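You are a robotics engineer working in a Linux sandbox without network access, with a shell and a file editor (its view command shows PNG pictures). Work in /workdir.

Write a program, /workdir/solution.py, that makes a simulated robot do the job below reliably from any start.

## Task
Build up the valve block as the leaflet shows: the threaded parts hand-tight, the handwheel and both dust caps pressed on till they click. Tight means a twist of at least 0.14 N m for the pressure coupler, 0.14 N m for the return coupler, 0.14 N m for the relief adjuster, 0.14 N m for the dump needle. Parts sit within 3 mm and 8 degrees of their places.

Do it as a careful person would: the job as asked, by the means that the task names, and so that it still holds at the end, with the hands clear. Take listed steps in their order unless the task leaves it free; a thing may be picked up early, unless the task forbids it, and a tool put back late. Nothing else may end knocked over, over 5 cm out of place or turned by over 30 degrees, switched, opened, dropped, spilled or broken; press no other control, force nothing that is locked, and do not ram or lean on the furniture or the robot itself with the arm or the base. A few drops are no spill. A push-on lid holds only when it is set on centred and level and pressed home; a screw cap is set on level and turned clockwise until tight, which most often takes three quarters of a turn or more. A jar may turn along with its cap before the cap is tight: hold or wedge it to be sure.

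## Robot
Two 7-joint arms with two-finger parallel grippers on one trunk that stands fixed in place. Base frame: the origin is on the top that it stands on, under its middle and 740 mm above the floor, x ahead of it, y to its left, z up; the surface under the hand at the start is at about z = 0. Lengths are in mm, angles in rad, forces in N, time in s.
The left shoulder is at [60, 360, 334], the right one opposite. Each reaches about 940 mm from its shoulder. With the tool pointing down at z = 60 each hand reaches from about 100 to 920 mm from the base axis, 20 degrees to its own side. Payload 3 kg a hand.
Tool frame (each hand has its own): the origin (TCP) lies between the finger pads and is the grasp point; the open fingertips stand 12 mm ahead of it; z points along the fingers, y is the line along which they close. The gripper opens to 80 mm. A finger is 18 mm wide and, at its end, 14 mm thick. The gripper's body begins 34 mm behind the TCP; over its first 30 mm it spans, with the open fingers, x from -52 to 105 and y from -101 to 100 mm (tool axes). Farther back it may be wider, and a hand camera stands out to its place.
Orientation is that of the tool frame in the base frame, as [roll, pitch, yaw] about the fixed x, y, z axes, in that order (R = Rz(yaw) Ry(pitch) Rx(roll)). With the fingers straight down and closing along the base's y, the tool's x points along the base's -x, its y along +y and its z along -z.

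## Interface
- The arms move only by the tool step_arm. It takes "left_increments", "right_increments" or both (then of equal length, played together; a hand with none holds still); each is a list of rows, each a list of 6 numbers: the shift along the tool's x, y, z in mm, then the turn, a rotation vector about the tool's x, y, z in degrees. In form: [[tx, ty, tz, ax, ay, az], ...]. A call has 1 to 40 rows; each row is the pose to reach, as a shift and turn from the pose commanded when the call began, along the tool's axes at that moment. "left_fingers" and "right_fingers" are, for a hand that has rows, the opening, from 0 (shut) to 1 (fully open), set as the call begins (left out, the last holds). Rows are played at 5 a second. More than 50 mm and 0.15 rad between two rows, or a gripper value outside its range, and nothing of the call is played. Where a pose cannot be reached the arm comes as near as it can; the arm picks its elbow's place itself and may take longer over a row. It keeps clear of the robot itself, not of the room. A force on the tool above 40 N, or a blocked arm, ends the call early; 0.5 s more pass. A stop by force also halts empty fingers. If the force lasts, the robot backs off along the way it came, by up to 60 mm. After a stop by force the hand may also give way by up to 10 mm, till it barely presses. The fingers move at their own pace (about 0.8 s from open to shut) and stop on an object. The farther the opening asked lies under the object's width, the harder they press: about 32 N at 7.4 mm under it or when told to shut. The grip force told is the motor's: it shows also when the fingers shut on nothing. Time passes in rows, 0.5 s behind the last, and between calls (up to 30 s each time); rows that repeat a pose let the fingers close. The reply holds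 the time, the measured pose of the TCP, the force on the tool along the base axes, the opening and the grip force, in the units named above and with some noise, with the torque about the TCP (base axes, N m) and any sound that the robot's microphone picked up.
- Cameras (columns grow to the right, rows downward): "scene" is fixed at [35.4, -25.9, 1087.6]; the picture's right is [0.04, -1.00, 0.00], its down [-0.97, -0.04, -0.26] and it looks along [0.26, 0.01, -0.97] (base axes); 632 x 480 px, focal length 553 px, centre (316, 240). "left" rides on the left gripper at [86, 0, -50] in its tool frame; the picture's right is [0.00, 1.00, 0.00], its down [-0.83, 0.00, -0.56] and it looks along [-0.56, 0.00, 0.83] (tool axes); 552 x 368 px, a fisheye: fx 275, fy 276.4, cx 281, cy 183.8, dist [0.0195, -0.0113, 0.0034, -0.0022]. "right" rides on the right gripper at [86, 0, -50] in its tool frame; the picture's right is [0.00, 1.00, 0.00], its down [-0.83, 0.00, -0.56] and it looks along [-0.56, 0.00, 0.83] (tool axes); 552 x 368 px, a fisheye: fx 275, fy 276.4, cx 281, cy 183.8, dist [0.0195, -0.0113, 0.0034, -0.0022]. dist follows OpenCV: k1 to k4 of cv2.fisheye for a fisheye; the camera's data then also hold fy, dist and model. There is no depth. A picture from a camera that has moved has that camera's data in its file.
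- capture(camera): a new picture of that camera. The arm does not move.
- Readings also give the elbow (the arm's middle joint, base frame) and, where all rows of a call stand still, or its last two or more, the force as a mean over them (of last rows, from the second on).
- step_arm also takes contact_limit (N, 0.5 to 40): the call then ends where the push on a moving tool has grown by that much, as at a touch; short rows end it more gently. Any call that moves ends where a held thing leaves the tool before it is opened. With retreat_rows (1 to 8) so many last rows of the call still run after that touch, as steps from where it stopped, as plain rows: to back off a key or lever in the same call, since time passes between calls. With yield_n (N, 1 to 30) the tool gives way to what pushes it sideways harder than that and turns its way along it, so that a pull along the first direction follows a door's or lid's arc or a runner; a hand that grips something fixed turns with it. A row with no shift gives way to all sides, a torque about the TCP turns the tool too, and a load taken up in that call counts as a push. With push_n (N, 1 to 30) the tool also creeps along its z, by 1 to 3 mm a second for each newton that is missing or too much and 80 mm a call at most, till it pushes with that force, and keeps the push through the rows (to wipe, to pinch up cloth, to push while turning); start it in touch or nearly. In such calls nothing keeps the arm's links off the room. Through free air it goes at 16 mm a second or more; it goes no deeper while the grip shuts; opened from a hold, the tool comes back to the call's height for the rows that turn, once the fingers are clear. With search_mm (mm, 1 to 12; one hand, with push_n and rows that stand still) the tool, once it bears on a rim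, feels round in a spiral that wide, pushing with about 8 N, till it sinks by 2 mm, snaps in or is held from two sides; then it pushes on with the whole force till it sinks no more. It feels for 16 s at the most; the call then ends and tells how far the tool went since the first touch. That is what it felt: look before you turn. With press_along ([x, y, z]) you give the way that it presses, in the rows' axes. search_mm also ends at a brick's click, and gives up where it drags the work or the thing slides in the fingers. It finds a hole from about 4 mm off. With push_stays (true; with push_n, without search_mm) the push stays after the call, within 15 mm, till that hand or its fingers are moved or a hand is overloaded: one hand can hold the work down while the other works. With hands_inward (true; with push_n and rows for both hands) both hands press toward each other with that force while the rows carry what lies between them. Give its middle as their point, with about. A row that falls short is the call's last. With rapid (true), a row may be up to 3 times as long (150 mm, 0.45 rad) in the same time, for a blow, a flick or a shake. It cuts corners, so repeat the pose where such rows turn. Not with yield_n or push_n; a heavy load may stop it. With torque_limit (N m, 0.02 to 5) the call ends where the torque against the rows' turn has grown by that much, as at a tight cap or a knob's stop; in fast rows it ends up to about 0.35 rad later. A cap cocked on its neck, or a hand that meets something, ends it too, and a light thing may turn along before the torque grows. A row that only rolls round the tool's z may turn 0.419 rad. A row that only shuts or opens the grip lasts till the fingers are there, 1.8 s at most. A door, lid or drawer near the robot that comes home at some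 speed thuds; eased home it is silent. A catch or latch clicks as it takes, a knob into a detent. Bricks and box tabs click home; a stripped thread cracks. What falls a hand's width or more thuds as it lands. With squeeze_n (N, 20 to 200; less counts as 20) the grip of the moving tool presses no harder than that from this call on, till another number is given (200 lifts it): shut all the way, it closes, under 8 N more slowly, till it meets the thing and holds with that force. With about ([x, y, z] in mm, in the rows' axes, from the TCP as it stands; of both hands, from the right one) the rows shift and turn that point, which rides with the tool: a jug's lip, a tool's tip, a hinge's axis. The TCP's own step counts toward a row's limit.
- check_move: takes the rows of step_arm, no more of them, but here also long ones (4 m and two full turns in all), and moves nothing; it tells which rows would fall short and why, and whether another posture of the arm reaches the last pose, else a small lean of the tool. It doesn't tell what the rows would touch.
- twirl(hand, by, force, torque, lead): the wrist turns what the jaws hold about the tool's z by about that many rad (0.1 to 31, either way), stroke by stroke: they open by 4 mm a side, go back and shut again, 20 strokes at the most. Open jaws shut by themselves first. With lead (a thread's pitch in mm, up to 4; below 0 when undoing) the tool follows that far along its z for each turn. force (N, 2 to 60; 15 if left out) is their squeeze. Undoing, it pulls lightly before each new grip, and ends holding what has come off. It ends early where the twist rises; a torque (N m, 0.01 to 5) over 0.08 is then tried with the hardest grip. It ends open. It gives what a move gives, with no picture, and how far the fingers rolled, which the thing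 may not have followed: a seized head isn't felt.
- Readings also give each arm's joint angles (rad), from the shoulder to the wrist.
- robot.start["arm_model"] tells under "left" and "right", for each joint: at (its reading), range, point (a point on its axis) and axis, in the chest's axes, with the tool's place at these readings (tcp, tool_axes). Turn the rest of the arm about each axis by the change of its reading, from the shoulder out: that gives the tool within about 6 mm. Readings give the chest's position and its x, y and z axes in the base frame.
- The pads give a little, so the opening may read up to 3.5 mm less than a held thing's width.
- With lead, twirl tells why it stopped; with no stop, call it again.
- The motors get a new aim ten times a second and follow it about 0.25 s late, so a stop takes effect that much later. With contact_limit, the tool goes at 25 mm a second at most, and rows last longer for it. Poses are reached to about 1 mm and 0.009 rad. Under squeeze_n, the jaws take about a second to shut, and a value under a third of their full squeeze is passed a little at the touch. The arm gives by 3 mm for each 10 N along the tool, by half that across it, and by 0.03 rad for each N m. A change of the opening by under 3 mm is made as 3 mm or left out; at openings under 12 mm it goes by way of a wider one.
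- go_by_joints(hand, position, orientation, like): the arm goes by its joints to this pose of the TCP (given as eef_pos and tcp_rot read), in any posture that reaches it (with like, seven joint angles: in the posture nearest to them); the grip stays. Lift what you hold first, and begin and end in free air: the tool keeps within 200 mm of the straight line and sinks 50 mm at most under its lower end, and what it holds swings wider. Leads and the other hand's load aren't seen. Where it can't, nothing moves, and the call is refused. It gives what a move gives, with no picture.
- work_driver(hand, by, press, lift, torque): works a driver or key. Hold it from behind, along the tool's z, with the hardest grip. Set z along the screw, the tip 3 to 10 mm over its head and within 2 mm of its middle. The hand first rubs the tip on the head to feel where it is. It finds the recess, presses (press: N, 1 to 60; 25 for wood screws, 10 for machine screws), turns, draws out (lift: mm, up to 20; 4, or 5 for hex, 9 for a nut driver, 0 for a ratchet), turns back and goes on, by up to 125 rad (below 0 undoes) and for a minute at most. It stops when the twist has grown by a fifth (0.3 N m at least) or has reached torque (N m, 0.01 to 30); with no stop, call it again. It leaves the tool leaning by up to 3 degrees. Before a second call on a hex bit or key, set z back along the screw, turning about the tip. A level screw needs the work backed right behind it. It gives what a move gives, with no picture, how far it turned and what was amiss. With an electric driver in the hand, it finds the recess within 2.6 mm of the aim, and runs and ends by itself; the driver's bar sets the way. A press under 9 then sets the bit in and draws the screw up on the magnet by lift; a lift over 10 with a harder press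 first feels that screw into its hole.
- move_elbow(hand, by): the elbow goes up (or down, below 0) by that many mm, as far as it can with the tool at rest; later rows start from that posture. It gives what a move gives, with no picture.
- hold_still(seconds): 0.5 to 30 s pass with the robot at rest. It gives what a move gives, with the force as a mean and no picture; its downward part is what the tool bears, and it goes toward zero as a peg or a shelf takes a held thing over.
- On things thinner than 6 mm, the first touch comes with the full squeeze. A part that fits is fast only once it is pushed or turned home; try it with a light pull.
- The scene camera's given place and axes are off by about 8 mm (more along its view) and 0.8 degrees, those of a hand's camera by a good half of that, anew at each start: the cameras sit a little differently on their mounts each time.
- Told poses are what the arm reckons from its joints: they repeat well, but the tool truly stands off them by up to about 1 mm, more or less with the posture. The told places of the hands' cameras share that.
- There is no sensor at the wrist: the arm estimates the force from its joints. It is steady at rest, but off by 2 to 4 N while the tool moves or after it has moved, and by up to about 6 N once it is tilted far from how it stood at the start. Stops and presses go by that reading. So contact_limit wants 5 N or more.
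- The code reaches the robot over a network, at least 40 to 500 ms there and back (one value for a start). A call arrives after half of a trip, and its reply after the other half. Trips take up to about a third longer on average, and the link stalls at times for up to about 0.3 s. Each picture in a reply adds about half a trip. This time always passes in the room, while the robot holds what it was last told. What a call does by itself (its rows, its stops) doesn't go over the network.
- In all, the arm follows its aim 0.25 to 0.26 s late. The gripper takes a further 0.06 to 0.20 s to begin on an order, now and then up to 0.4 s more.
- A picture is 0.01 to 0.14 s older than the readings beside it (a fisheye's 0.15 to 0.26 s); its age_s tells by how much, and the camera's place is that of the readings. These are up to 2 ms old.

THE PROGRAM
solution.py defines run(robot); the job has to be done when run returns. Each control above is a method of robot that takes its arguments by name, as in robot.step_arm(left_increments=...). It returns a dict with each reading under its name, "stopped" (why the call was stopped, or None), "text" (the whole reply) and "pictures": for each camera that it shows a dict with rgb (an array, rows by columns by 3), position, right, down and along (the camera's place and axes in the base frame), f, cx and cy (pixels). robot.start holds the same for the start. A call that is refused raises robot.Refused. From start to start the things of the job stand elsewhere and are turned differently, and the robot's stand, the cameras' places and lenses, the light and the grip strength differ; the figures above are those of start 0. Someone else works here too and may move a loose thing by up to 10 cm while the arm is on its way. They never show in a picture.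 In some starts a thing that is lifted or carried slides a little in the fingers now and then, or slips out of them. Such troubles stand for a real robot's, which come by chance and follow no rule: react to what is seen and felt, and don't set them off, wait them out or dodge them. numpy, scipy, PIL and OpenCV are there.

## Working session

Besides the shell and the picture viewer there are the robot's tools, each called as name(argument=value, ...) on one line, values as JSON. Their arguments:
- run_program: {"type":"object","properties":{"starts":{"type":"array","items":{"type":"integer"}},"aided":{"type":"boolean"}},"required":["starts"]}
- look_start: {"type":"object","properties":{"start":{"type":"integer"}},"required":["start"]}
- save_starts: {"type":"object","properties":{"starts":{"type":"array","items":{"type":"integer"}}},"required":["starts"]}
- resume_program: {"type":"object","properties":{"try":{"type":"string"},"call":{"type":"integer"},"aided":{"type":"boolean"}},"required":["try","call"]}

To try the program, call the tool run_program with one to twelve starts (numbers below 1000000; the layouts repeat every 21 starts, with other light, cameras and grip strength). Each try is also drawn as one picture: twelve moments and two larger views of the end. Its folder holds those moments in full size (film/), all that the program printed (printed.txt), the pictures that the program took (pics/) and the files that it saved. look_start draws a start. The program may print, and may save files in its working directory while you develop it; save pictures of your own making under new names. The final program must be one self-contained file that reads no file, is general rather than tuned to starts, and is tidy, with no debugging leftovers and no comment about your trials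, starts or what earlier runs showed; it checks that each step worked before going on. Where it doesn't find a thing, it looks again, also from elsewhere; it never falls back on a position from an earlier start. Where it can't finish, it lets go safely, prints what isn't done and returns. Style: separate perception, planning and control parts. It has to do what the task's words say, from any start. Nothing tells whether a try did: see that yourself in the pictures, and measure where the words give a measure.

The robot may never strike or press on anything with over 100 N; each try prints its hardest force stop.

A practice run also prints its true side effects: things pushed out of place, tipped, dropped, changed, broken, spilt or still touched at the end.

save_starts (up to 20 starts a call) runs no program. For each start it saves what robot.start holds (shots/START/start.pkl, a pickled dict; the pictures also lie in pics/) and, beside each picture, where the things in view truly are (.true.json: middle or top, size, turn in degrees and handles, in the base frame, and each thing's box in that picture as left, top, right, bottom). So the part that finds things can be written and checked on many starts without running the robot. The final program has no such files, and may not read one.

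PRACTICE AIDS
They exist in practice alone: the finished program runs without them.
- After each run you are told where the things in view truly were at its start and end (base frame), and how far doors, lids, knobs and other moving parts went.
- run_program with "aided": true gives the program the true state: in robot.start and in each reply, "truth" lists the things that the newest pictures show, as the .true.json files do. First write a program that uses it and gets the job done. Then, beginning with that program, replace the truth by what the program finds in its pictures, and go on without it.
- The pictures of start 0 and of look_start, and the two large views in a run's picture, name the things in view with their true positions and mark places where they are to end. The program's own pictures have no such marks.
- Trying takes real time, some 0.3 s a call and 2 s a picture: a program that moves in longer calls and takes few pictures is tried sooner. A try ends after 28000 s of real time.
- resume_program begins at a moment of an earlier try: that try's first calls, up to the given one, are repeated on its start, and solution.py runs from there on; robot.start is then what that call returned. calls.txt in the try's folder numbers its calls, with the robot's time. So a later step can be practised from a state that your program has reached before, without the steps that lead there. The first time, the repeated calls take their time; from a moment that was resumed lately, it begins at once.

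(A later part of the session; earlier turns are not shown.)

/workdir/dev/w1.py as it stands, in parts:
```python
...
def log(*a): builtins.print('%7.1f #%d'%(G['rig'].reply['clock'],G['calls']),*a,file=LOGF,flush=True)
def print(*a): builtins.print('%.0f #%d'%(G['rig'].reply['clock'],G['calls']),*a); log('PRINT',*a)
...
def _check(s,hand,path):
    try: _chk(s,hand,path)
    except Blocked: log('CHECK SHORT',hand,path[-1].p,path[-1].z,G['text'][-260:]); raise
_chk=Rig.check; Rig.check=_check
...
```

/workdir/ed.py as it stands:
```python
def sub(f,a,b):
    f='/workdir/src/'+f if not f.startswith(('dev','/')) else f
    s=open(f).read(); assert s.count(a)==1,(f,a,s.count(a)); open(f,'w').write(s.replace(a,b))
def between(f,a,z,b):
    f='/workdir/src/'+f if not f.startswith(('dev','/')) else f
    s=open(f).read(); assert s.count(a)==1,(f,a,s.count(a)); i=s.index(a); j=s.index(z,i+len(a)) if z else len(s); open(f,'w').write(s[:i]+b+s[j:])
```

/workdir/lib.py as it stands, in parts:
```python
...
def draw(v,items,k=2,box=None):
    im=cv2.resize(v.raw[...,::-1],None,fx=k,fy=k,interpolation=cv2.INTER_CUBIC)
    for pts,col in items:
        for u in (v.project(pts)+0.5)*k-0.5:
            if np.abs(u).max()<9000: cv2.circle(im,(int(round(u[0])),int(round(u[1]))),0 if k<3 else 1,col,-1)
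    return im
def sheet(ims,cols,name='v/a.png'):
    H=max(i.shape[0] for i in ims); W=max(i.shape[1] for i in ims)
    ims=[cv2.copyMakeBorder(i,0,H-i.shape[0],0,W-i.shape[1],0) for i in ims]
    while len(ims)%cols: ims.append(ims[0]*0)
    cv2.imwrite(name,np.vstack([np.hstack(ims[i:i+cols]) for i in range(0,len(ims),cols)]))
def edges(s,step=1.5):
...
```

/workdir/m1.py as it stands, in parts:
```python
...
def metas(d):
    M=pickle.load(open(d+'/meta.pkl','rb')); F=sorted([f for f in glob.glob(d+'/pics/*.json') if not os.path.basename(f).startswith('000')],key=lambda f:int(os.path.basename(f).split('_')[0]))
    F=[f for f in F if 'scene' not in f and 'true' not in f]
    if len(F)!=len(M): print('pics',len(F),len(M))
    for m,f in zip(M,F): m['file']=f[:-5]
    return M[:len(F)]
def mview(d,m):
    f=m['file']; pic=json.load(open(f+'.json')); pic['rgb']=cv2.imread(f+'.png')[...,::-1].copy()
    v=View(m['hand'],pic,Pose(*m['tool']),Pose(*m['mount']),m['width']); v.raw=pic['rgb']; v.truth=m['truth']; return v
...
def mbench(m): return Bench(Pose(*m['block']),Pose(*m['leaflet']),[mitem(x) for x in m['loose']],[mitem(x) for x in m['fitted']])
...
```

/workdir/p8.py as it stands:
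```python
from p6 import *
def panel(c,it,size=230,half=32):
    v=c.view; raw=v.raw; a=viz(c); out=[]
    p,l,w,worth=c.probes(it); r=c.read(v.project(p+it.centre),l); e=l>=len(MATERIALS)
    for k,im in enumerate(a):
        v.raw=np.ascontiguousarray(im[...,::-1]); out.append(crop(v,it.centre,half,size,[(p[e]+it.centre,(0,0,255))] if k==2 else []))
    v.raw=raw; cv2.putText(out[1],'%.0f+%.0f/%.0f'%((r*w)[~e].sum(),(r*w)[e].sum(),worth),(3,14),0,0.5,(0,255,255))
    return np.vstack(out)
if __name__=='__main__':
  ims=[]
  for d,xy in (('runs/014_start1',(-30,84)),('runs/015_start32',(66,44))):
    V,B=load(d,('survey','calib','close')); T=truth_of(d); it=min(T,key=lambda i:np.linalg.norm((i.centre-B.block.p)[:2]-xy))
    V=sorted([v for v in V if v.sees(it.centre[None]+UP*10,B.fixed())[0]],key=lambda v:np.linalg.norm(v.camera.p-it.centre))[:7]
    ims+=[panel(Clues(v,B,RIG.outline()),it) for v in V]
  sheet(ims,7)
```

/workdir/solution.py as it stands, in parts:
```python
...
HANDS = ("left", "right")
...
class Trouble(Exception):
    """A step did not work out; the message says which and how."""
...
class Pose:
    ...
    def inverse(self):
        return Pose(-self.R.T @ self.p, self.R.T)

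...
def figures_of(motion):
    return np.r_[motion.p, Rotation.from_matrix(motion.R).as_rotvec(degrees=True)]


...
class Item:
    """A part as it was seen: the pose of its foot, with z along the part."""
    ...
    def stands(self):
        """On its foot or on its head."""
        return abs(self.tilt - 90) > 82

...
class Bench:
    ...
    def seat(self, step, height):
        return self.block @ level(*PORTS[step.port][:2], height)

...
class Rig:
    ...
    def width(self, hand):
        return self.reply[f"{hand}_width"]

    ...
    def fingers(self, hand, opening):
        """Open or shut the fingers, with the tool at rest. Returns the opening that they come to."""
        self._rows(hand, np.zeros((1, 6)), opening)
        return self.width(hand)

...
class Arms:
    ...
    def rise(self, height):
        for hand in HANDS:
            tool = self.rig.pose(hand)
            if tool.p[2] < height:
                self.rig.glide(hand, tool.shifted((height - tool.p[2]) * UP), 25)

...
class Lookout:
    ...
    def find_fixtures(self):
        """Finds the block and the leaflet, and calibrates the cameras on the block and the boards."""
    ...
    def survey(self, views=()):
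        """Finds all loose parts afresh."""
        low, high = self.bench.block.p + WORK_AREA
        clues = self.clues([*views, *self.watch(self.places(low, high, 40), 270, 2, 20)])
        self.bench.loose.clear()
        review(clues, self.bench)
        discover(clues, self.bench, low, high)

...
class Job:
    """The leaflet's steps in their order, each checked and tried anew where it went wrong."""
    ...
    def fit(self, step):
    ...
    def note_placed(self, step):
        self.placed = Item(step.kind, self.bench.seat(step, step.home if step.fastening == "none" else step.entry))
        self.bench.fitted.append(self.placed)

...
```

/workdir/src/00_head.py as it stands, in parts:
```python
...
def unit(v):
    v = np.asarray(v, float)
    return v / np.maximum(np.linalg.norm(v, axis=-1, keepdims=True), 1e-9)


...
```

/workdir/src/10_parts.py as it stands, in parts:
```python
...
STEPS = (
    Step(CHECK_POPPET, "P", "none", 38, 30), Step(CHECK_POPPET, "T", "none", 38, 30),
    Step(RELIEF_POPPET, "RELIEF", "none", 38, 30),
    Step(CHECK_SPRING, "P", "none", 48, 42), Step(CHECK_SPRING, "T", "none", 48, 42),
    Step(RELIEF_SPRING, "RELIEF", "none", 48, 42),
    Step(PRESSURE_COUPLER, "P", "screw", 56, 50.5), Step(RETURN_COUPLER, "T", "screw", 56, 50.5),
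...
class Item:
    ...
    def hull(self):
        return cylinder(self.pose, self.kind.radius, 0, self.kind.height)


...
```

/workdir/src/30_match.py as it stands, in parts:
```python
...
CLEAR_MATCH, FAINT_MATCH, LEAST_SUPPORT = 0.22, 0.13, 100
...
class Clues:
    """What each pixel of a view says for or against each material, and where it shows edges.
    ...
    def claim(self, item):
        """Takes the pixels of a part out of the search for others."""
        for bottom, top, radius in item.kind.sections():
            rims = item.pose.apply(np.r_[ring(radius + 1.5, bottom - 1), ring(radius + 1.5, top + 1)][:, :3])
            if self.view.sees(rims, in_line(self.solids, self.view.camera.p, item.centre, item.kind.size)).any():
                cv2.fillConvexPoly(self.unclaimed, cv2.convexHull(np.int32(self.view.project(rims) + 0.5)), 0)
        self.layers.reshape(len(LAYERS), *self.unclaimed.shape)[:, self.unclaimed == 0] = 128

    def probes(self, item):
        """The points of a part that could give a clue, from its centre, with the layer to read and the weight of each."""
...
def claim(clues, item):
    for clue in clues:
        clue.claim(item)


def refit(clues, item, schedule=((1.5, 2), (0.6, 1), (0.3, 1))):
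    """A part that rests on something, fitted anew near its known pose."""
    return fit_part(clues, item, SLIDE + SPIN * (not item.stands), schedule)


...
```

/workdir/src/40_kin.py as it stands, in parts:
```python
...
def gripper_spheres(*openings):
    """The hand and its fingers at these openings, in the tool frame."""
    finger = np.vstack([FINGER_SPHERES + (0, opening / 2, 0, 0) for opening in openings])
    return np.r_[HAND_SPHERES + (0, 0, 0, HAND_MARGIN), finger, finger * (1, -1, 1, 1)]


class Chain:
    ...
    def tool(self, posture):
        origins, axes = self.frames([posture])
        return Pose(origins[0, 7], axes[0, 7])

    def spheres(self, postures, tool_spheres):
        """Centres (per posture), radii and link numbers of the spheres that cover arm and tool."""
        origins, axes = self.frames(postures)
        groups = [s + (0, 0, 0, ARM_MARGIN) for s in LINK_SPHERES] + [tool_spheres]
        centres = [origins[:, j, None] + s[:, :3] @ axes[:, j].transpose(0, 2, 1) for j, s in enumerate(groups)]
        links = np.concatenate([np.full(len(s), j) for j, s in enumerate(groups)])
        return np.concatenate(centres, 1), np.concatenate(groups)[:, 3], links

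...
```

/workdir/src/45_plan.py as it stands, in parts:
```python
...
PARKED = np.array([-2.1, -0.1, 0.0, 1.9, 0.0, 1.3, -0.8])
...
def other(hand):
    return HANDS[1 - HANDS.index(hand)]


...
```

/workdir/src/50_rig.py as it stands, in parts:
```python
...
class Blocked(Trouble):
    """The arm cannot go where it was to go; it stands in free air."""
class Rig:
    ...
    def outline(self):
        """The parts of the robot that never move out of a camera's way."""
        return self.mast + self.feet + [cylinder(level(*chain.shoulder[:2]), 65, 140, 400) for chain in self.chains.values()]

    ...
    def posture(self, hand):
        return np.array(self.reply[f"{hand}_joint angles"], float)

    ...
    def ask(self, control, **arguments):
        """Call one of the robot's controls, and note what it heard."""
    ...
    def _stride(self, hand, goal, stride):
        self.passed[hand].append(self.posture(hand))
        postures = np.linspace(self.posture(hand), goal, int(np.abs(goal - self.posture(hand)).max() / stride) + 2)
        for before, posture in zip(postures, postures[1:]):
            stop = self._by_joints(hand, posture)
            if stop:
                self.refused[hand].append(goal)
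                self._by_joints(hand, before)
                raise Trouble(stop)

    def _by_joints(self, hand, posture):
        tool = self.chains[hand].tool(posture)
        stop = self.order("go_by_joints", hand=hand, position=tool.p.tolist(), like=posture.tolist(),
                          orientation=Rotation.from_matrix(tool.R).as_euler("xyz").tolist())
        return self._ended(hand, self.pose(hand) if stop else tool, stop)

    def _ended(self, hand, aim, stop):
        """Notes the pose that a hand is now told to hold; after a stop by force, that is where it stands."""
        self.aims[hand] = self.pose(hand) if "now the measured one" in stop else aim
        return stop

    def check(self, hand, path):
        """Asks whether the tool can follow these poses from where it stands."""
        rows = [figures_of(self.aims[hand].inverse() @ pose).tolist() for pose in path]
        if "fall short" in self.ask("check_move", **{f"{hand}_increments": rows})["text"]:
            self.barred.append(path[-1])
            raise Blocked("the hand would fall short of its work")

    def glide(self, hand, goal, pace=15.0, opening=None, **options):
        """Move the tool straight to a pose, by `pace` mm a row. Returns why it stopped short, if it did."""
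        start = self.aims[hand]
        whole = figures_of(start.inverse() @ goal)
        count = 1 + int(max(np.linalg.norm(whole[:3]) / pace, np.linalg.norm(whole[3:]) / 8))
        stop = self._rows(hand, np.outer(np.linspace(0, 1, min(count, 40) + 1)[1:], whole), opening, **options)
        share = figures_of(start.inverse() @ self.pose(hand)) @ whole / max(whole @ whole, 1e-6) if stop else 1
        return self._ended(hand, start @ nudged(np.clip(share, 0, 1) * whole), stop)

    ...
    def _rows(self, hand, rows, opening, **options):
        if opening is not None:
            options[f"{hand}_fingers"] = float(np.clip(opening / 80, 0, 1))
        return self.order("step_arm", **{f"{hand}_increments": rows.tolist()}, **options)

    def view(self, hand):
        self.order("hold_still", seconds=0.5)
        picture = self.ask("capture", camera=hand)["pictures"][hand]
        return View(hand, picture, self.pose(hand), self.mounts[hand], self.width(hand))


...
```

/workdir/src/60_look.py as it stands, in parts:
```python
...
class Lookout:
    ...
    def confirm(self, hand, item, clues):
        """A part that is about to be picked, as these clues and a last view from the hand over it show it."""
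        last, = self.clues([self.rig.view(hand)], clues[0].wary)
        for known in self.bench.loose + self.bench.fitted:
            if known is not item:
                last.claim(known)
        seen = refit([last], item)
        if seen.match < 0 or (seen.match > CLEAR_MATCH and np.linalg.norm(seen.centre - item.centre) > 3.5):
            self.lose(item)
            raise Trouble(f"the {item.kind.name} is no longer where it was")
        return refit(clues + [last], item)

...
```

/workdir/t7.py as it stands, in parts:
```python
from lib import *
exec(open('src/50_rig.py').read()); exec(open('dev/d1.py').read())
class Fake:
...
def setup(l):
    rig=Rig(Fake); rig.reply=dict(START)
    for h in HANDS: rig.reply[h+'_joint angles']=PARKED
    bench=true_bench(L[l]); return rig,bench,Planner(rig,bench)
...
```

```bash
cd /workdir && cat b1.py | head -40; cat src/20_view.py | sed -n 1,75p
```

```text
# benchmark cases: (dir, metas, truth of the part)
from m1 import *
from itertools import groupby
def cases(dirs):
    out=[]
    for d in dirs:
        M=metas(d)
        for i,m in enumerate(M): m['d']=d
        for tag,g in groupby(M,key=lambda m:m['tag']):
            g=list(g)
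            if tag.startswith('/drop'):
                name=tag[6:]; g=g[:2]
            elif tag.endswith('/inspect'): name=None; g=g[-2:]
            else: continue
            if len(g)<2: continue
            # the part nearest to where the views look
            cams=[Pose(*m['tool'])@Pose(*m['mount']) for m in g]; T=[t for m in g for t in m['truth'] if (name is None and m['step'] is not None and t['name']==STEPS[m['step']].kind.name) or t['name']==name]
            T=[t for t in T if not any(np.linalg.norm(mitem(x).centre-t['centre'])<6 for x in g[-1]['fitted'])]
            if not T: continue
            miss=lambda t:sum(np.linalg.norm(np.cross(c.z,t['centre']-c.p)) for c in cams)
            t=min(T,key=miss)
            if miss(t)<130: out.append((d,g,t))
    return out
def prepare(case):
    d,g,t=case; B=mbench(g[-1]); c=np.array(t['centre']); V=[mview(d,m) for m in g]
    B.loose=[i for i in B.loose if np.linalg.norm((i.centre-c)[:2])>18 and i.match is not None]
    allT=[x for m in g for x in m['truth']]
    B.loose=[i for i in B.loose if not(i.kind.name==t['name'] and not any(np.linalg.norm(i.centre-x['centre'])<12 for x in allT if x['name']==t['name']))]
    return V,B,c,BYNAME[t['name']]
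if __name__=='__main__':
    C=cases(sorted(glob.glob('runs/024*'))+sorted(glob.glob('runs/020*'))+sorted(glob.glob('runs/022*')))
    pickle.dump(C,open('cases.pkl','wb')); print(len(C))
    S=[c for c in C if c[2]['tilt']>5 and c[2]['name'] in('pressure dust cap','return dust cap','dump handwheel') or c[2]['tilt']>110 and c[2]['name']!='check spring']
    ims=[]
    for c in S[:11]:
        V,B,p,k=prepare(c); print(c[0],c[2]); ims.append(np.vstack([crop(v,p,36,180) for v in V]))
    sheet(ims,8)


# ======================================================================================
# Perception: pictures, and fitting outlines to their edges
# ======================================================================================

FINGER_CORNERS = (grid((-9, 9), (0, 14), (-8, 11)),
                  np.r_[grid((-10, 10), (3, 16), (-5,)), grid((-11, 11), (12, 31), (-25, -40))])


def sample(image, pixels):
    """The image's values at these places, which may lie between pixels; zero outside."""
    flat = np.ascontiguousarray(pixels, np.float32).reshape(1, -1, 2)
    pieces = [cv2.remap(image, flat[:, i:i + 30000], None, cv2.INTER_LINEAR)[0] for i in range(0, flat.shape[1], 30000)]
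    return np.concatenate(pieces or [image[0, :0]]).reshape(pixels.shape[:-1] + image.shape[2:]).astype(np.float32)


class View:
    """A picture of a hand's fisheye camera, with the pose of that camera."""

    def __init__(self, hand, picture, tool, mount, opening):
        self.hand, self.tool, self.camera = hand, tool, tool @ mount
        self.focal, self.centre = np.float32([picture["f"], picture["fy"]]), np.float32([picture["cx"], picture["cy"]])
        self.fisheye = np.float32(picture["dist"])
        self.fine = cv2.GaussianBlur(np.asarray(picture["rgb"], np.uint16) * 256, (0, 0), 0.7)
        self.grain = max(float(np.median(np.linalg.norm(np.diff(self.rgb[::4], axis=1), axis=-1))), 0.8)
        self.open = self._open_part(opening)

    @property
    def rgb(self):
        return self.fine.astype(np.float32) / 256

    def colours(self, pixels):
        return sample(self.fine, pixels) / 256

    def _stretch(self, angle):
        """How much farther from the picture's middle the lens puts a ray than its angle alone would."""
        square, (k1, k2, k3, k4) = np.minimum(angle * angle, 1.7), self.fisheye
        return 1 + square * (k1 + square * (k2 + square * (k3 + square * k4)))

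    def lens(self, points):
        """Pixels of points that are given in the camera's own frame."""
        x, y, z = points[..., 0], points[..., 1], points[..., 2]
        aside = np.sqrt(x * x + y * y + 1e-9)
        angle = np.arctan2(aside, z)
        scale, pixels = angle * self._stretch(angle) / aside, np.empty(x.shape + (2,), x.dtype)
        pixels[..., 0] = x * scale * self.focal[0] + self.centre[0]
        pixels[..., 1] = y * scale * self.focal[1] + self.centre[1]
        return pixels

    def project(self, points):
        return self.lens(np.float32(points @ self.camera.R) - np.float32(self.camera.p @ self.camera.R))

    def rays(self, pixels):
        flat = (pixels - self.centre) / self.focal
        angle = bent = np.maximum(np.linalg.norm(flat, axis=-1, keepdims=True), 1e-9)
        for _ in range(3):
            angle = bent / self._stretch(angle)
        return np.concatenate([flat * np.sin(angle) / bent, np.cos(angle)], -1) @ self.camera.R.T

    def _open_part(self, opening):
        """Marks the pixels that lie within the lens's circle and show nothing of the hand."""
        rows, columns = np.indices(self.fine.shape[:2])
        mask = (np.hypot(columns - self.centre[0], rows - self.centre[1]) < 1.02 * self.focal[0]).astype(np.uint8)
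        mask[-30:] = 0
        for side, corners in product((1, -1), FINGER_CORNERS):
            pixels = self.project(self.tool.apply((corners + (0, opening / 2, 0)) * (1, side, 1)))
            cv2.fillConvexPoly(mask, cv2.convexHull(np.int32(pixels + 0.5)), 0)
        return cv2.erode(mask, np.ones((5, 5)), borderValue=0)

    def sees(self, points, solids=()):
        """Which points lie in the open part of the picture with none of the solids before them."""
        return in_sight(solids, self.camera.p, points) & (sample(self.open, self.project(points)) > 0.5)

    def edges_near(self, pixels, normals, reach):
```

```bash
cd /workdir && cat m1.py | head -40; cat > c1.py <<'E'
from b1 import *
ims=[]
for d,calls in (('runs/025_start45',(767,798)),('runs/025_start47',(389,433))):
    M=metas(d)
    for m in M:
        if m['tag'].endswith('confirm') and any(abs(m['call']-c)<=2 for c in calls):
            v=mview(d,m); B=mbench(m); k=STEPS[m['step']].kind; it=[i for i in B.loose if i.kind is k][0]
            c=Clues(v,B,RIG.outline())
            for o in B.loose+B.fitted:
                if o is not it: c.claim(o)
            s=refit([c],it); print(m['call'],it.centre,s.centre,s.match,s.support,len(c.probes(it)[0]),c.probes(it)[3])
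            ims.append(draw(v,[(edges(it.hull()),(0,0,255))],1))
sheet(ims,2)
E
OMP_NUM_THREADS=1 python c1.py
```

```text
from p8 import *
def metas(d):
    M=pickle.load(open(d+'/meta.pkl','rb')); F=sorted([f for f in glob.glob(d+'/pics/*.json') if not os.path.basename(f).startswith('000')],key=lambda f:int(os.path.basename(f).split('_')[0]))
    F=[f for f in F if 'scene' not in f and 'true' not in f]
    if len(F)!=len(M): print('pics',len(F),len(M))
    for m,f in zip(M,F): m['file']=f[:-5]
    return M[:len(F)]
def mview(d,m):
    f=m['file']; pic=json.load(open(f+'.json')); pic['rgb']=cv2.imread(f+'.png')[...,::-1].copy()
    v=View(m['hand'],pic,Pose(*m['tool']),Pose(*m['mount']),m['width']); v.raw=pic['rgb']; v.truth=m['truth']; return v
def mitem(x): return Item(BYNAME[x[0]],Pose(*x[1]))
def mbench(m): return Bench(Pose(*m['block']),Pose(*m['leaflet']),[mitem(x) for x in m['loose']],[mitem(x) for x in m['fitted']])
def viz(c):
    H,W=c.view.open.shape; l=c.layers.reshape(-1,H,W).astype(float)
    g=lambda i: np.clip(l[i]-128,0,127)*2
    a=np.dstack([np.maximum(g(0),g(7)),np.maximum.reduce([g(0),g(4),g(8),g(3)/2]),np.maximum.reduce([g(0),g(6),g(4),g(8)])]).astype(np.uint8)
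    e=np.uint8(np.clip(2*np.hypot(l[9]-128,l[10]-128),0,255))
    return [c.view.raw[...,::-1],a,cv2.cvtColor(e,8)]
import p8; p8.viz=viz
if __name__=='__main__':
  ims=[]
  for d in ('runs/017_start0','runs/017_start3'):
    last=None
    for m in metas(d):
        if m['load'] and m['step']!=last:
            last=m['step']; v=mview(d,m); B=mbench(m); c=Clues(v,B,RIG.outline()); it=mitem(m['load']); it.pose=v.tool@it.pose
            for o in B.loose+B.fitted: c.claim(o)
            ims.append(panel(c,it,400,30))
  sheet(ims[:4],4)
766 [ 189.14 -540.33   28.  ] [ 187.34 -537.03   28.  ] 0.3473450430085612 428.60675048828125 346 1159.5492349072197
797 [ 189.14 -539.93   28.  ] [ 187.64 -536.63   28.  ] 0.3660602538601665 451.4786376953125 346 1152.9580451960442
388 [197.82 366.36  16.  ] [194.52 367.56  16.  ] 0.6477110755141218 573.0946655273438 392 788.2930342793775
432 [197.82 366.76  16.  ] [194.52 366.46  16.  ] 0.6878880018550196 599.6436767578125 392 771.7161589700415
```

```bash
cd /workdir && python - <<'E'
from ed import sub, between
sub('60_look.py','''        seen = refit([last], item)
        if seen.match < 0 or (seen.match > CLEAR_MATCH and np.linalg.norm(seen.centre - item.centre) > 3.5):''','''        seen = refit([last], item)
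        aside = np.linalg.norm(np.cross(seen.centre - item.centre, unit(item.centre - last.view.camera.p)))
        if seen.match < 0 or (seen.match > CLEAR_MATCH and aside > 3.5):''')
E
cat > c2.py <<'E'
from t7 import *
import re
rig,bench,plan=setup(0)
R=[];A=[]
for f in sorted(glob.glob('runs/02[0-5]*/log.txt')):
    for l in open(f):
        if '!! go_by_joints' in l and 'no way' in l:
            h=l.split()[4]; a,b=[np.array(eval(x)) for x in re.findall(r'\[[^\]]*,[^\]]*\]',l)]
            R.append((h,tuple(b),tuple(a),f[5:16])); A.append((h,tuple(a)))
A=set(A); seen=set()
def feats(h,q):
    c,r,k=rig.chains[h].spheres([q],gripper_spheres(80)); oc,orr,ok=rig.chains[other(h)].spheres([PARKED],gripper_spheres(80))
    D=np.linalg.norm(c[0][:,None]-oc[0],axis=-1)-r[:,None]-orr; i,j=np.unravel_index(D.argmin(),D.shape)
    sh=rig.chains[other(h)].shoulder; col=np.linalg.norm(c[0][:,:2]-sh[:2],axis=1)-r
    return [int(D[k==n].min()) for n in (3,4,5,6,7)],(k[i],ok[j]),[int(col[k==n].min()) for n in (4,5,6,7)],rig.chains[h].tool(np.array(q)).p.round()
print('refused')
for h,b,a,f in R:
    if (h,b) in seen: continue
    seen.add((h,b)); F=feats(h,b)
    if min(F[0])<120: print(h[0],f,'ok' if (h,b) in A else '',*F)
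print('accepted')
for F,h in sorted(((feats(h,a),h) for h,a in A),key=lambda x:min(x[0][0]))[:16]: print(h[0],*F)
E
OMP_NUM_THREADS=1 python c2.py | sed 's/np.int64//g' | cut -c1-130
```

```text
refused
l 020_start1/  [329, 216, 119, 140, 113] ((7), (0)) [300, 205, 219, 179] [ 84. -57. 106.]
l 020_start1/  [331, 207, 112, 126, 98] ((7), (0)) [291, 196, 207, 164] [ 84. -74. 119.]
l 020_start1/  [406, 217, 135, 126, 82] ((7), (0)) [302, 232, 231, 188] [ 14. -75. 200.]
l 020_start10  [301, 187, 93, 105, 113] ((5), (0)) [271, 181, 182, 184] [  73. -116.  102.]
l 020_start10  [308, 189, 101, 106, 80] ((7), (0)) [267, 188, 184, 146] [ 105. -129.  114.]
l 020_start14  [175, 79, 36, 65, 55] ((5), (1)) [181, 143, 174, 119] [ 242. -457.   96.]
l 020_start14  [185, 116, 74, 97, 71] ((7), (1)) [226, 187, 219, 156] [ 305. -427.  133.]
l 020_start16  [221, 107, 66, 65, 87] ((6), (1)) [221, 179, 188, 171] [ 273. -399.  132.]
l 020_start16  [171, 95, 53, 78, 37] ((7), (0)) [204, 166, 180, 100] [ 240. -399.   97.]
l 020_start16  [178, 95, 53, 56, 56] ((5), (1)) [203, 161, 177, 163] [ 267. -359.  141.]
l 020_start16  [220, 108, 52, 50, 71] ((6), (1)) [210, 168, 165, 147] [ 254. -361.  140.]
l 020_start16  [182, 117, 65, 63, 77] ((6), (1)) [194, 151, 158, 139] [ 237. -301.  137.]
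l 020_start16  [161, 91, 49, 59, 82] ((5), (1)) [193, 152, 175, 156] [ 264. -364.  133.]
l 020_start17  [182, 112, 71, 109, 102] ((5), (1)) [201, 165, 219, 195] [ 322. -126.  278.]
l 020_start19  [182, 104, 62, 72, 100] ((5), (1)) [206, 164, 181, 166] [ 278. -362.  100.]
l 020_start19  [193, 120, 73, 81, 86] ((5), (1)) [219, 176, 189, 154] [ 291. -341.  101.]
l 020_start19  [216, 96, 49, 69, 59] ((5), (1)) [212, 169, 182, 129] [ 296. -342.   97.]
l 020_start9/  [365, 185, 94, 84, 62] ((7), (0)) [262, 175, 176, 172] [  58. -122.  201.]
l 020_start9/  [300, 179, 119, 119, 60] ((7), (0)) [251, 216, 200, 126] [  53. -137.  101.]
l 020_start9/  [329, 177, 106, 105, 77] ((7), (0)) [252, 207, 197, 145] [  60. -124.  133.]
l 020_start9/  [298, 138, 85, 95, 99] ((5), (0)) [219, 196, 196, 167] [   2. -113.  104.]
l 020_start9/  [314, 161, 96, 98, 55] ((7), (0)) [234, 195, 188, 122] [  58. -129.  118.]
l 020_start9/  [311, 163, 100, 104, 62] ((7), (0)) [236, 199, 193, 127] [  53. -122.  108.]
l 020_start9/  [359, 199, 110, 106, 121] ((6), (0)) [290, 210, 206, 200] [  34. -106.  159.]
l 020_start9/  [360, 206, 114, 106, 114] ((6), (0)) [290, 203, 196, 186] [  70. -122.  173.]
l 020_start9/  [344, 199, 106, 100, 104] ((6), (0)) [279, 190, 184, 173] [  82. -132.  164.]
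l 020_start9/  [306, 168, 84, 82, 64] ((7), (0)) [246, 180, 167, 143] [  78. -162.  134.]
l 020_start9/  [347, 168, 80, 71, 52] ((7), (0)) [246, 172, 166, 159] [  70. -147.  189.]
l 020_start9/  [347, 171, 85, 79, 62] ((7), (0)) [250, 180, 174, 166] [  71. -139.  180.]
l 020_start9/  [292, 137, 103, 106, 65] ((7), (0)) [212, 202, 186, 130] [  96. -147.  107.]
l 020_start9/  [313, 173, 93, 95, 71] ((7), (0)) [249, 187, 180, 138] [ 109. -137.  131.]
l 022_start12  [268, 149, 54, 74, 34] ((7), (0)) [228, 146, 145, 99] [ 136. -164.   96.]
l 022_start13  [303, 169, 77, 92, 78] ((5), (0)) [262, 166, 174, 154] [  29. -111.  106.]
l 022_start13  [335, 201, 110, 110, 80] ((7), (0)) [290, 198, 198, 150] [  40. -102.  138.]
l 022_start13  [334, 187, 100, 103, 76] ((7), (0)) [271, 193, 195, 152] [  58. -103.  134.]
l 022_start13  [318, 171, 106, 112, 86] ((7), (0)) [248, 209, 207, 152] [  24. -100.  108.]
l 022_start13  [300, 171, 75, 94, 87] ((5), (0)) [257, 164, 177, 163] [ 24. -98. 107.]
l 022_start13  [286, 114, 41, 75, 92] ((5), (0)) [201, 160, 175, 162] [ 20. -97. 106.]
l 022_start16  [220, 118, 64, 62, 82] ((6), (1)) [219, 177, 176, 161] [ 266. -357.  139.]
l 022_start16  [179, 96, 43, 47, 56] ((5), (1)) [177, 136, 139, 122] [ 222. -352.  103.]
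l 022_start16  [196, 106, 64, 76, 94] ((5), (1)) [222, 181, 200, 181] [ 287. -389.  134.]
l 022_start16  [165, 111, 74, 69, 39] ((7), (1)) [199, 159, 189, 148] [ 284. -364.  193.]
l 022_start2/  [194, 101, 61, 57, 49] ((7), (1)) [212, 170, 187, 171] [ 278. -375.  169.]
l 022_start2/  [194, 113, 73, 70, 79] ((6), (1)) [222, 180, 196, 177] [ 285. -375.  162.]
l 022_start2/  [198, 116, 75, 74, 84] ((6), (1)) [225, 183, 198, 179] [ 288. -371.  157.]
l 022_start4/  [343, 175, 105, 104, 73] ((7), (0)) [253, 209, 203, 149] [  76. -110.  148.]
l 022_start4/  [269, 166, 74, 76, 67] ((7), (0)) [246, 158, 145, 133] [  88. -186.   99.]
l 022_start4/  [336, 211, 119, 109, 103] ((7), (0)) [295, 206, 192, 172] [  75. -141.  152.]
l 022_start4/  [305, 204, 112, 111, 100] ((7), (0)) [283, 192, 181, 165] [ 107. -149.  121.]
l 022_start4/  [366, 196, 121, 128, 111] ((7), (0)) [267, 218, 221, 184] [127. -70. 162.]
l 022_start4/  [347, 228, 139, 120, 52] ((7), (0)) [310, 225, 203, 123] [  85. -148.  165.]
l 022_start7/  [182, 91, 49, 69, 69] ((5), (1)) [198, 158, 180, 133] [ 260. -419.  101.]
l 024_start11  [311, 190, 93, 116, 104] ((5), (0)) [272, 182, 196, 168] [ 49. -79.  97.]
l 024_start11  [386, 244, 152, 149, 113] ((7), (0)) [328, 239, 237, 185] [ 86. -69. 162.]
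l 024_start11  [214, 117, 74, 79, 102] ((5), (1)) [223, 181, 187, 168] [ 275. -372.  100.]
l 024_start11  [196, 123, 81, 95, 58] ((7), (0)) [222, 183, 195, 122] [ 265. -377.   97.]
l 024_start11  [207, 130, 89, 92, 62] ((7), (1)) [234, 194, 202, 123] [ 276. -365.  127.]
l 024_start11  [244, 123, 74, 74, 40] ((7), (1)) [237, 194, 205, 155] [ 317. -374.  161.]
l 024_start11  [203, 88, 45, 63, 89] ((5), (1)) [202, 160, 175, 154] [ 258. -402.   96.]
l 024_start18  [191, 104, 66, 72, 39] ((7), (1)) [215, 179, 197, 145] [ 257. -429.  156.]
l 024_start18  [174, 88, 46, 60, 33] ((7), (0)) [200, 160, 172, 92] [ 243. -376.  117.]
l 024_start18  [227, 106, 64, 71, 82] ((5), (1)) [217, 175, 184, 153] [ 271. -419.   97.]
l 024_start18  [212, 120, 77, 91, 74] ((7), (0)) [235, 193, 200, 138] [ 279. -358.  100.]
l 024_start18  [181, 121, 76, 79, 51] ((7), (0)) [194, 153, 163, 115] [ 245. -335.   99.]
l 024_start18  [199, 105, 47, 53, 72] ((5), (1)) [197, 155, 154, 138] [ 247. -345.  105.]
l 024_start18  [158, 83, 41, 72, 57] ((5), (1)) [188, 147, 190, 139] [ 296. -434.  100.]
l 024_start3/  [167, 119, 80, 101, 64] ((7), (1)) [213, 192, 218, 163] [ 286. -408.  135.]
l 024_start3/  [195, 115, 72, 68, 69] ((6), (1)) [213, 171, 185, 152] [ 282. -367.  154.]
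l 024_start3/  [226, 124, 83, 75, 66] ((7), (1)) [234, 192, 204, 167] [ 299. -405.  171.]
l 024_start37  [348, 148, 62, 54, 67] ((6), (0)) [228, 151, 157, 161] [  19. -136.  204.]
l 024_start37  [188, 79, 38, 41, 56] ((5), (1)) [192, 150, 168, 151] [ 253. -411.  146.]
l 024_start37  [213, 102, 59, 76, 74] ((5), (1)) [208, 168, 184, 138] [ 251. -446.   96.]
l 024_start37  [218, 116, 74, 84, 72] ((7), (1)) [227, 186, 204, 139] [ 289. -430.  120.]
l 024_start37  [216, 100, 54, 55, 60] ((5), (1)) [211, 168, 177, 146] [ 269. -405.  134.]
l 024_start37  [196, 91, 49, 61, 85] ((5), (1)) [207, 166, 185, 167] [ 267. -410.  129.]
l 024_start37  [160, 109, 66, 100, 71] ((5), (1)) [200, 182, 230, 177] [ 336. -425.  140.]
l 024_start5/  [285, 172, 92, 93, 88] ((7), (0)) [247, 187, 173, 154] [  40. -160.  100.]
l 024_start5/  [299, 159, 96, 100, 88] ((7), (0)) [240, 201, 192, 157] [  38. -130.  102.]
l 024_start5/  [338, 172, 81, 78, 69] ((7), (0)) [258, 173, 173, 175] [  51. -128.  164.]
l 024_start5/  [294, 203, 111, 110, 96] ((7), (0)) [280, 190, 178, 162] [  89. -150.  102.]
l 024_start5/  [316, 214, 122, 123, 101] ((7), (0)) [303, 211, 200, 168] [ 102. -128.  114.]
l 025_start43  [308, 183, 94, 106, 123] ((5), (0)) [268, 190, 191, 190] [  56. -107.  103.]
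l 025_start43  [363, 185, 95, 84, 91] ((6), (0)) [265, 183, 179, 167] [  56. -130.  195.]
l 025_start43  [337, 188, 96, 95, 105] ((6), (0)) [271, 185, 184, 172] [  70. -118.  151.]
l 025_start43  [369, 209, 121, 120, 97] ((7), (0)) [294, 216, 216, 170] [ 73. -86. 162.]
l 025_start43  [318, 199, 108, 112, 76] ((7), (0)) [279, 192, 191, 142] [  73. -111.  112.]
l 025_start43  [326, 199, 109, 113, 79] ((7), (0)) [279, 196, 195, 148] [  78. -110.  119.]
l 025_start43  [334, 157, 81, 80, 49] ((7), (0)) [237, 183, 185, 151] [  12. -117.  158.]
l 025_start45  [195, 95, 52, 68, 54] ((5), (1)) [196, 157, 170, 117] [ 233. -421.   96.]
l 025_start45  [325, 224, 128, 144, 109] ((7), (0)) [304, 213, 219, 175] [132. -79. 110.]
l 025_start45  [162, 79, 38, 54, 73] ((5), (1)) [191, 151, 181, 165] [ 265. -407.  146.]
l 025_start53  [215, 117, 71, 75, 100] ((5), (1)) [221, 179, 184, 166] [ 272. -371.  103.]
l 025_start53  [197, 130, 85, 87, 113] ((5), (1)) [228, 186, 199, 188] [ 298. -341.  126.]
l 025_start53  [187, 116, 74, 77, 108] ((5), (1)) [217, 174, 190, 175] [ 287. -348.  120.]
l 025_start53  [187, 111, 67, 72, 100] ((5), (1)) [211, 169, 182, 166] [ 278. -346.  114.]
l 025_start53  [330, 232, 142, 150, 110] ((7), (0)) [316, 235, 232, 176] [ 69. -73.  96.]
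l 025_start53  [297, 158, 70, 94, 116] ((5), (0)) [240, 170, 178, 184] [  53. -105.   98.]
l 025_start53  [389, 230, 145, 143, 110] ((7), (0)) [319, 245, 243, 191] [ 56. -62. 159.]
l 025_start53  [367, 239, 150, 146, 108] ((7), (0)) [326, 234, 229, 177] [ 63. -80. 151.]
l 025_start57  [381, 188, 108, 105, 77] ((7), (0)) [263, 197, 198, 156] [109. -97. 203.]
l 025_start57  [225, 141, 84, 64, 40] ((7), (0)) [208, 148, 127, 104] [ 171. -277.  110.]
l 025_start57  [256, 168, 98, 72, 43] ((7), (0)) [233, 161, 136, 101] [ 174. -281.  108.]
l 025_start57  [216, 126, 89, 70, 43] ((7), (0)) [195, 157, 134, 99] [ 172. -283.  110.]
l 025_start57  [333, 170, 83, 63, 40] ((7), (0)) [237, 148, 126, 103] [ 172. -278.  110.]
l 025_start57  [282, 182, 99, 72, 40] ((7), (0)) [246, 163, 135, 98] [ 175. -286.  117.]
l 025_start57  [305, 172, 82, 62, 40] ((7), (0)) [237, 147, 125, 102] [ 172. -278.  112.]
l 025_start57  [246, 157, 81, 61, 39] ((7), (0)) [223, 145, 124, 101] [ 171. -280.  111.]
l 025_start57  [213, 126, 83, 65, 42] ((7), (0)) [194, 148, 128, 105] [ 176. -278.  110.]
l 025_start57  [236, 146, 99, 72, 44] ((7), (0)) [214, 162, 136, 100] [ 172. -282.  110.]
l 025_start57  [274, 174, 88, 67, 44] ((7), (0)) [238, 153, 130, 105] [ 176. -279.  110.]
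l 025_start58  [230, 106, 53, 52, 52] ((6), (1)) [215, 173, 174, 137] [ 269. -401.  139.]
l 025_start60  [198, 121, 79, 92, 108] ((5), (1)) [233, 190, 216, 206] [ 331. -377.  120.]
l 025_start60  [166, 110, 67, 92, 128] ((5), (1)) [211, 178, 217, 214] [ 332. -379.  123.]
l 025_start60  [187, 117, 75, 77, 50] ((7), (0)) [201, 160, 170, 113] [ 250. -352.  103.]
l 025_start60  [202, 98, 56, 64, 88] ((5), (1)) [206, 164, 174, 154] [ 261. -386.  100.]
l 025_start60  [204, 95, 55, 54, 68] ((6), (1)) [206, 164, 188, 179] [ 293. -406.  178.]
l 025_start60  [194, 112, 71, 91, 92] ((5), (1)) [217, 180, 198, 158] [ 257. -425.  108.]
accepted
l [228, 107, 39, 48, 49] ((5), (1)) [201, 149, 140, 119] [ 228. -312.   98.]
l [271, 153, 100, 65, 40] ((7), (1)) [233, 185, 178, 168] [ 275. -355.  262.]
l [319, 144, 57, 45, 40] ((7), (0)) [215, 127, 120, 112] [  97. -200.  203.]
l [237, 140, 85, 79, 42] ((7), (0)) [228, 188, 177, 101] [ 249. -336.  130.]
l [226, 111, 43, 50, 66] ((5), (1)) [201, 154, 144, 132] [ 235. -353.   96.]
l [258, 127, 49, 44, 64] ((6), (1)) [217, 158, 146, 126] [ 228. -315.  149.]
l [330, 161, 66, 72, 45] ((7), (0)) [234, 141, 142, 132] [ 122. -167.  200.]
l [263, 172, 99, 79, 45] ((7), (0)) [238, 165, 140, 106] [ 181. -279.  131.]
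l [228, 127, 82, 82, 46] ((7), (1)) [235, 193, 203, 148] [ 300. -395.  136.]
l [339, 177, 86, 71, 46] ((7), (0)) [253, 165, 154, 141] [  95. -172.  197.]
l [256, 167, 99, 82, 48] ((7), (0)) [233, 167, 144, 112] [ 195. -285.  144.]
l [309, 184, 91, 73, 51] ((7), (0)) [249, 160, 138, 112] [ 168. -258.  177.]
l [243, 131, 53, 51, 69] ((6), (1)) [215, 158, 147, 132] [ 233. -317.  137.]
l [271, 162, 109, 106, 52] ((7), (0)) [229, 196, 175, 116] [  94. -175.   96.]
l [234, 118, 64, 54, 63] ((6), (1)) [219, 178, 171, 147] [ 252. -365.  156.]
l [214, 132, 88, 90, 58] ((7), (1)) [232, 191, 193, 132] [ 272. -341.  106.]
```

```bash
cd /workdir && python - <<'E'
from ed import sub, between
sub('50_rig.py','''            stop = self._by_joints(hand, posture)
            if stop:
                self.refused[hand].append(goal)
                self._by_joints(hand, before)
                raise Trouble(stop)
''','''            stop = self._step(hand, posture)
            if stop:
                self.refused[hand].append(goal)
                self._step(hand, before)
                raise Trouble(stop)

    def _step(self, hand, posture):
        """Goes by the joints; a short way that is refused so, near the robot's body, may still be open to rows."""
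        try:
            return self._by_joints(hand, posture)
        except Blocked:
            span = np.abs(posture - self.posture(hand)).max()
            if span > 0.65:
                raise
        path = [self.chains[hand].tool(q) for q in np.linspace(self.posture(hand), posture, int(span / 0.018) + 3)[1:]]
        return self._ended(hand, path[-1], self._rows(hand, self.check(hand, path), None))
''')
between('50_rig.py','''    def check(self, hand, path):''','''    def glide(''','''    def check(self, hand, path):
        """Asks whether the tool can follow these poses from where it stands. Returns the rows for them."""
        rows = np.array([figures_of(self.aims[hand].inverse() @ pose) for pose in path])
        if "fall short" in self.ask("check_move", **{f"{hand}_increments": rows.tolist()})["text"]:
            self.barred.append(path[-1])
            raise Blocked("the hand would fall short of its work")
        return rows

''')
sub('dev/w1.py','''    try: _chk(s,hand,path)''','''    try: return _chk(s,hand,path)''')
E
cat src/*.py dev/w1.py > solution.py; grep -n "^90[3-6] " runs/025_start57/calls.txt;  grep -n "^61[7-9] " runs/025_start46/calls.txt; ls dev
```

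```text
903:903 1822.0 s step_arm
904:904 1823.1 s hold_still
905:905 1823.3 s capture
906:906 1824.7 s go_by_joints
617:617 1173.1 s step_arm
618:618 1175.7 s step_arm
619:619 1177.4 s go_by_joints
base.py
cam.py
d1.py
d2.py
e1.py
e10.py
e11.py
e12.py
e13.py
e14.py
e2.py
e3.py
e4.py
e5.py
e6.py
e7.py
e8.py
e9.py
kin.py
rig0.py
w1.py
```

```bash
cd /workdir && cat > dev/rs.py <<'E'

def build(self):
    rig=self.rig
    for h in HANDS:
        if rig.width(h)<38: rig.fingers(h,38)
    self.arms.rise(350); views=self.lookout.find_fixtures()
    for s in STEPS[:K]: self.bench.fitted.append(Item(s.kind,self.bench.seat(s,s.home))); self.done.append(s)
    if PLACED: self.note_placed(STEPS[K])
    self.lookout.survey(views)
    for step in STEPS[K:END]:
        self.fit(step); self.done.append(step)
Job.build=build
E
(cat src/*.py dev/w1.py dev/rs.py; echo "K,PLACED,END=11,False,13; LIMIT=9000") > solution.py
```

```text
(no output)
```

resume_program(try="025_start57", call=905, aided=true)

```text
start 57: the program ran to its end; ended at 2241 s after 289 calls; force stops 1, the hardest at 40 N; side effects: none; picture: runs/026_start57/film.png
truly, at the start (base frame, mm): check poppet middle [383.0, 13.0, 21.0], turned 19.0 degrees; check spring middle [403.0, -60.0, 16.0], turned -22.0 degrees; check poppet middle [405.0, -170.0, 21.0], turned -167.0 degrees; check spring middle [319.0, -66.0, 26.0], turned -99.0 degrees; relief poppet middle [414.0, -21.0, 21.0], turned 172.0 degrees; relief spring middle [426.0, 108.0, 16.0], turned -106.0 degrees; pressure coupler middle [256.0, -545.0, 33.0], turned 91.0 degrees; return coupler middle [150.0, -190.0, 13.0], turned -71.0 degrees; relief adjuster middle [408.0, -290.0, 19.0], turned 52.0 degrees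; dump needle middle [202.0, -608.0, 28.0], turned 111.0 degrees; pressure dust cap middle [174.0, -281.0, 9.0], turned -47.0 degrees; return dust cap middle [396.0, -376.0, 12.0], turned -167.0 degrees; dump handwheel middle [381.0, 198.0, 9.0], turned -65.0 degrees; leaflet middle [586.0, -145.0, 133.0], turned -102.0 degrees; coupler board middle [290.0, -415.0, 12.0], turned -90.0 degrees; poppet board middle [290.0, 55.0, 10.0], turned -90.0 degrees
truly, at the end (base frame, mm): check spring middle [351.0, -50.0, 7.0], turned 87.0 degrees; relief poppet middle [380.0, -6.0, 7.0], turned -79.0 degrees; relief spring middle [424.0, 101.0, 16.0], turned -108.0 degrees; pressure coupler middle [318.0, -144.0, 83.0], turned 166.0 degrees; return coupler middle [318.0, -216.0, 78.0], turned 165.0 degrees; relief adjuster middle [262.0, -144.0, 69.0], turned 53.0 degrees; pressure dust cap middle [174.0, -281.0, 9.0], turned -47.0 degrees; return dust cap middle [396.0, -376.0, 12.0], turned -167.0 degrees; dump handwheel middle [262.0, -216.0, 95.0], turned -110.0 degrees
2068 #155 pressure dust cap at P: the fingers did not close on the pressure dust cap as they should
2096 #175 pressure dust cap at P: the fingers did not close on the pressure dust cap as they should
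2122 #195 pressure dust cap at P: the fingers did not close on the pressure dust cap as they should
2147 #215 pressure dust cap at P: the fingers did not close on the pressure dust cap as they should
2170 #233 pressure dust cap at P: the fingers did not close on the pressure dust cap as they should
2192 #251 pressure dust cap at P: the fingers did not close on the pressure dust cap as they should
2213 #269 pressure dust cap at P: the fingers did not close on the pressure dust cap as they should
2235 #287 pressure dust cap at P: the fingers did not close on the pressure dust cap as they should
2235 #287 Stopped: gave up on the pressure dust cap at P.
2241 #289 Not done: pressure dust cap at P, return dust cap at T.
2241 #289 cpu 27 mem 270
```

```bash
cd /workdir && grep -v "^ *[0-9.]* #[0-9]*     step_arm.*w 80\|!! go_by" runs/026_start57/log.txt | head -44 | cut -c1-330
```

```text
 1828.7 #1     step_arm left [ 262.2 -215.6  153.2] yaw0 w 38.0 F [2.0, -0.4, -0.4] M [0.11, 0.23, 0.32]   
 1830.9 #2     step_arm left [ 262.2 -215.7  350.7] yaw0 w 38.0 F [0.0, -1.1, 0.7] M [0.29, 0.15, 0.41]   
 1928.8 #65 block [ 289.8 -180.     0. ] leaflet [ 496.4 -130.     0. ]
 2035.9 #136 survey missing [] [('return dust cap', [395.0, -376.0, 12.0], 0, 0.87), ('pressure dust cap', [427.0, 108.0, 15.0], 90, 0.26)]
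 2035.9 #136 ===== pressure dust cap at P
 2051.1 #143 inspect pressure dust cap c[425.8 105.2  15.2] tilt90.0 m0.35 s751 ERR[251.8 386.2   6.2] ttilt0
 2051.1 #143 plan ('left', 'pitch 0>90', 'w30.4 o51.0 cost 0.0 1.2 tot 2.7', 'to', [318.0, -144.0, 126.0]) cpu 18
 2057.5 #147     step_arm left [420.9 105.2  58.1] yaw177 w 51.0 F [-0.1, -0.7, 0.2] M [0.23, 0.11, 0.7]   
 2058.7 #149 confirm pressure dust cap c[425.5 104.9  15.2] tilt90.0 m0.26 s888 ERR[-234.5  396.5   -6.8] ttilt0
 2059.9 #150     step_arm left [420.9 105.   53.9] yaw177 w 51.0 F [-0.9, -0.8, -0.3] M [0.22, 0.11, 0.46]   
 2060.7 #151     step_arm left [421.2 105.2  46. ] yaw177 w 51.0 F [-0.2, -0.4, -0.2] M [0.01, -0.02, 0.63]   
 2062.7 #152     step_arm left [419.2 105.1  14.9] yaw177 w 51.0 F [0.4, -0.7, 0.2] M [0.18, 0.15, 0.5]   
 2062.7 #152 LOWERED short -0.3 miss [ 1.3 -0.1  0.3]
 2064.2 #153     step_arm left [419.1 105.1  15. ] yaw177 w 15.8 F [0.5, -0.7, 0.4] M [0.18, 0.15, 0.49]   
 2065.4 #154     step_arm left [419.1 105.1  15. ] yaw177 w 50.8 F [0.4, -0.8, 0.2] M [0.19, 0.17, 0.5]   
 2067.8 #155     step_arm left [420.9 105.1  95.1] yaw178 w 50.8 F [0.9, -0.4, -1.0] M [0.1, 0.18, 0.25]   
 2067.8 #155 PRINT pressure dust cap at P: the fingers did not close on the pressure dust cap as they should
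 2067.8 #155 ===== pressure dust cap at P
 2070.8 #157     step_arm left [420.  101.4  98.1] yaw-179 w 79.8 F [0.6, -0.2, -0.8] M [0.25, 0.11, 0.47]   
 2077.5 #163 inspect pressure dust cap c[428.2 104.   15.2] tilt90.0 m0.31 s733 ERR[254.2 385.    6.2] ttilt0
 2077.5 #163 plan ('left', 'pitch 0>90', 'w30.4 o51.0 cost 0.0 1.0 tot 3.0', 'to', [318.0, -144.0, 126.0]) cpu 19
 2084.8 #167     step_arm left [429.3  98.8  58.3] yaw-81 w 50.8 F [1.1, -0.5, -0.3] M [0.17, 0.24, 0.26]   
 2085.9 #169 confirm pressure dust cap c[427.6 104.3  15.2] tilt90.0 m0.24 s857 ERR[-343.1 -308.3   -6.4] ttilt0
 2087.1 #170     step_arm left [428.5  99.8  53.8] yaw-83 w 50.8 F [1.0, -0.1, 0.5] M [0.23, 0.18, 0.31]   
 2087.9 #171     step_arm left [427.7  98.9  46.2] yaw-83 w 50.8 F [0.6, -1.3, 0.1] M [0.25, 0.18, 0.35]   
 2090.0 #172     step_arm left [428.8  99.2  14.8] yaw-83 w 50.8 F [0.6, -0.3, 0.6] M [0.14, 0.07, 0.41]   
 2090.0 #172 LOWERED short -0.4 miss [ 0.2 -0.6  0.4]
 2091.8 #173     step_arm left [428.8  99.2  14.8] yaw-83 w 16.1 F [0.6, -0.4, 0.6] M [0.16, 0.09, 0.42]   
 2093.1 #174     step_arm left [428.8  99.2  14.8] yaw-83 w 51.1 F [0.6, -0.3, 0.6] M [0.16, 0.09, 0.4]   
 2095.5 #175     step_arm left [429.1  98.7  95.4] yaw-82 w 51.1 F [0.6, -0.5, -1.7] M [0.09, 0.04, 0.5]   
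 2095.5 #175 PRINT pressure dust cap at P: the fingers did not close on the pressure dust cap as they should
 2095.5 #175 ===== pressure dust cap at P
 2105.6 #183 inspect pressure dust cap c[429.  103.2  15.2] tilt90.0 m0.32 s709 ERR[255.  384.2   6.2] ttilt0
 2105.6 #183 plan ('left', 'pitch 0>90', 'w30.4 o51.0 cost 0.0 1.2 tot 2.6', 'to', [318.0, -144.0, 126.0]) cpu 21
 2112.0 #187     step_arm left [434.3 104.3  58.1] yaw16 w 51.0 F [1.2, -0.4, -0.4] M [0.13, 0.11, 0.57]   
 2113.2 #189 confirm pressure dust cap c[428.7 103.2  15.2] tilt90.0 m0.24 s838 ERR[ 348.5 -301.6   -6.8] ttilt0
 2114.4 #190     step_arm left [433.  103.9  52.7] yaw15 w 51.0 F [1.6, -0.4, -0.2] M [0.35, 0.21, 0.58]   
 2115.2 #191     step_arm left [434.4 105.2  46.8] yaw15 w 51.0 F [0.7, -0.7, -0.5] M [0.17, 0.15, 0.5]   
 2117.2 #192     step_arm left [433.6 104.   15.5] yaw15 w 51.0 F [0.4, 0.3, 0.8] M [0.11, 0.3, 0.44]   
 2117.2 #192 LOWERED short 0.3 miss [-0.1  0.4 -0.3]
 2118.4 #193     step_arm left [433.6 103.9  15.6] yaw15 w 16.2 F [0.4, 0.3, 0.9] M [0.1, 0.31, 0.44]   
 2119.7 #194     step_arm left [433.6 103.9  15.5] yaw15 w 51.2 F [0.3, 0.3, 0.9] M [0.13, 0.3, 0.42]   
 2121.9 #195     step_arm left [434.1 104.3  94.9] yaw16 w 51.2 F [1.4, -0.4, -1.2] M [-0.04, 0.33, 0.41]   
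 2121.9 #195 PRINT pressure dust cap at P: the fingers did not close on the pressure dust cap as they should
```

```bash
cd /workdir && sed -i 's/    self.lookout.survey(views)/    if LOOSE: self.bench.loose+=[Item(k,level(*xy),500,0.9) for k,xy in LOOSE]\n    else: self.lookout.survey(views)/' dev/rs.py && (cat src/*.py dev/w1.py dev/rs.py; echo "K,PLACED,END=11,False,12; LIMIT=9000; LOOSE=[(RED_CAP,(174,-281)),(BLUE_CAP,(396,-376))]") > solution.py
```

```text
(no output)
```

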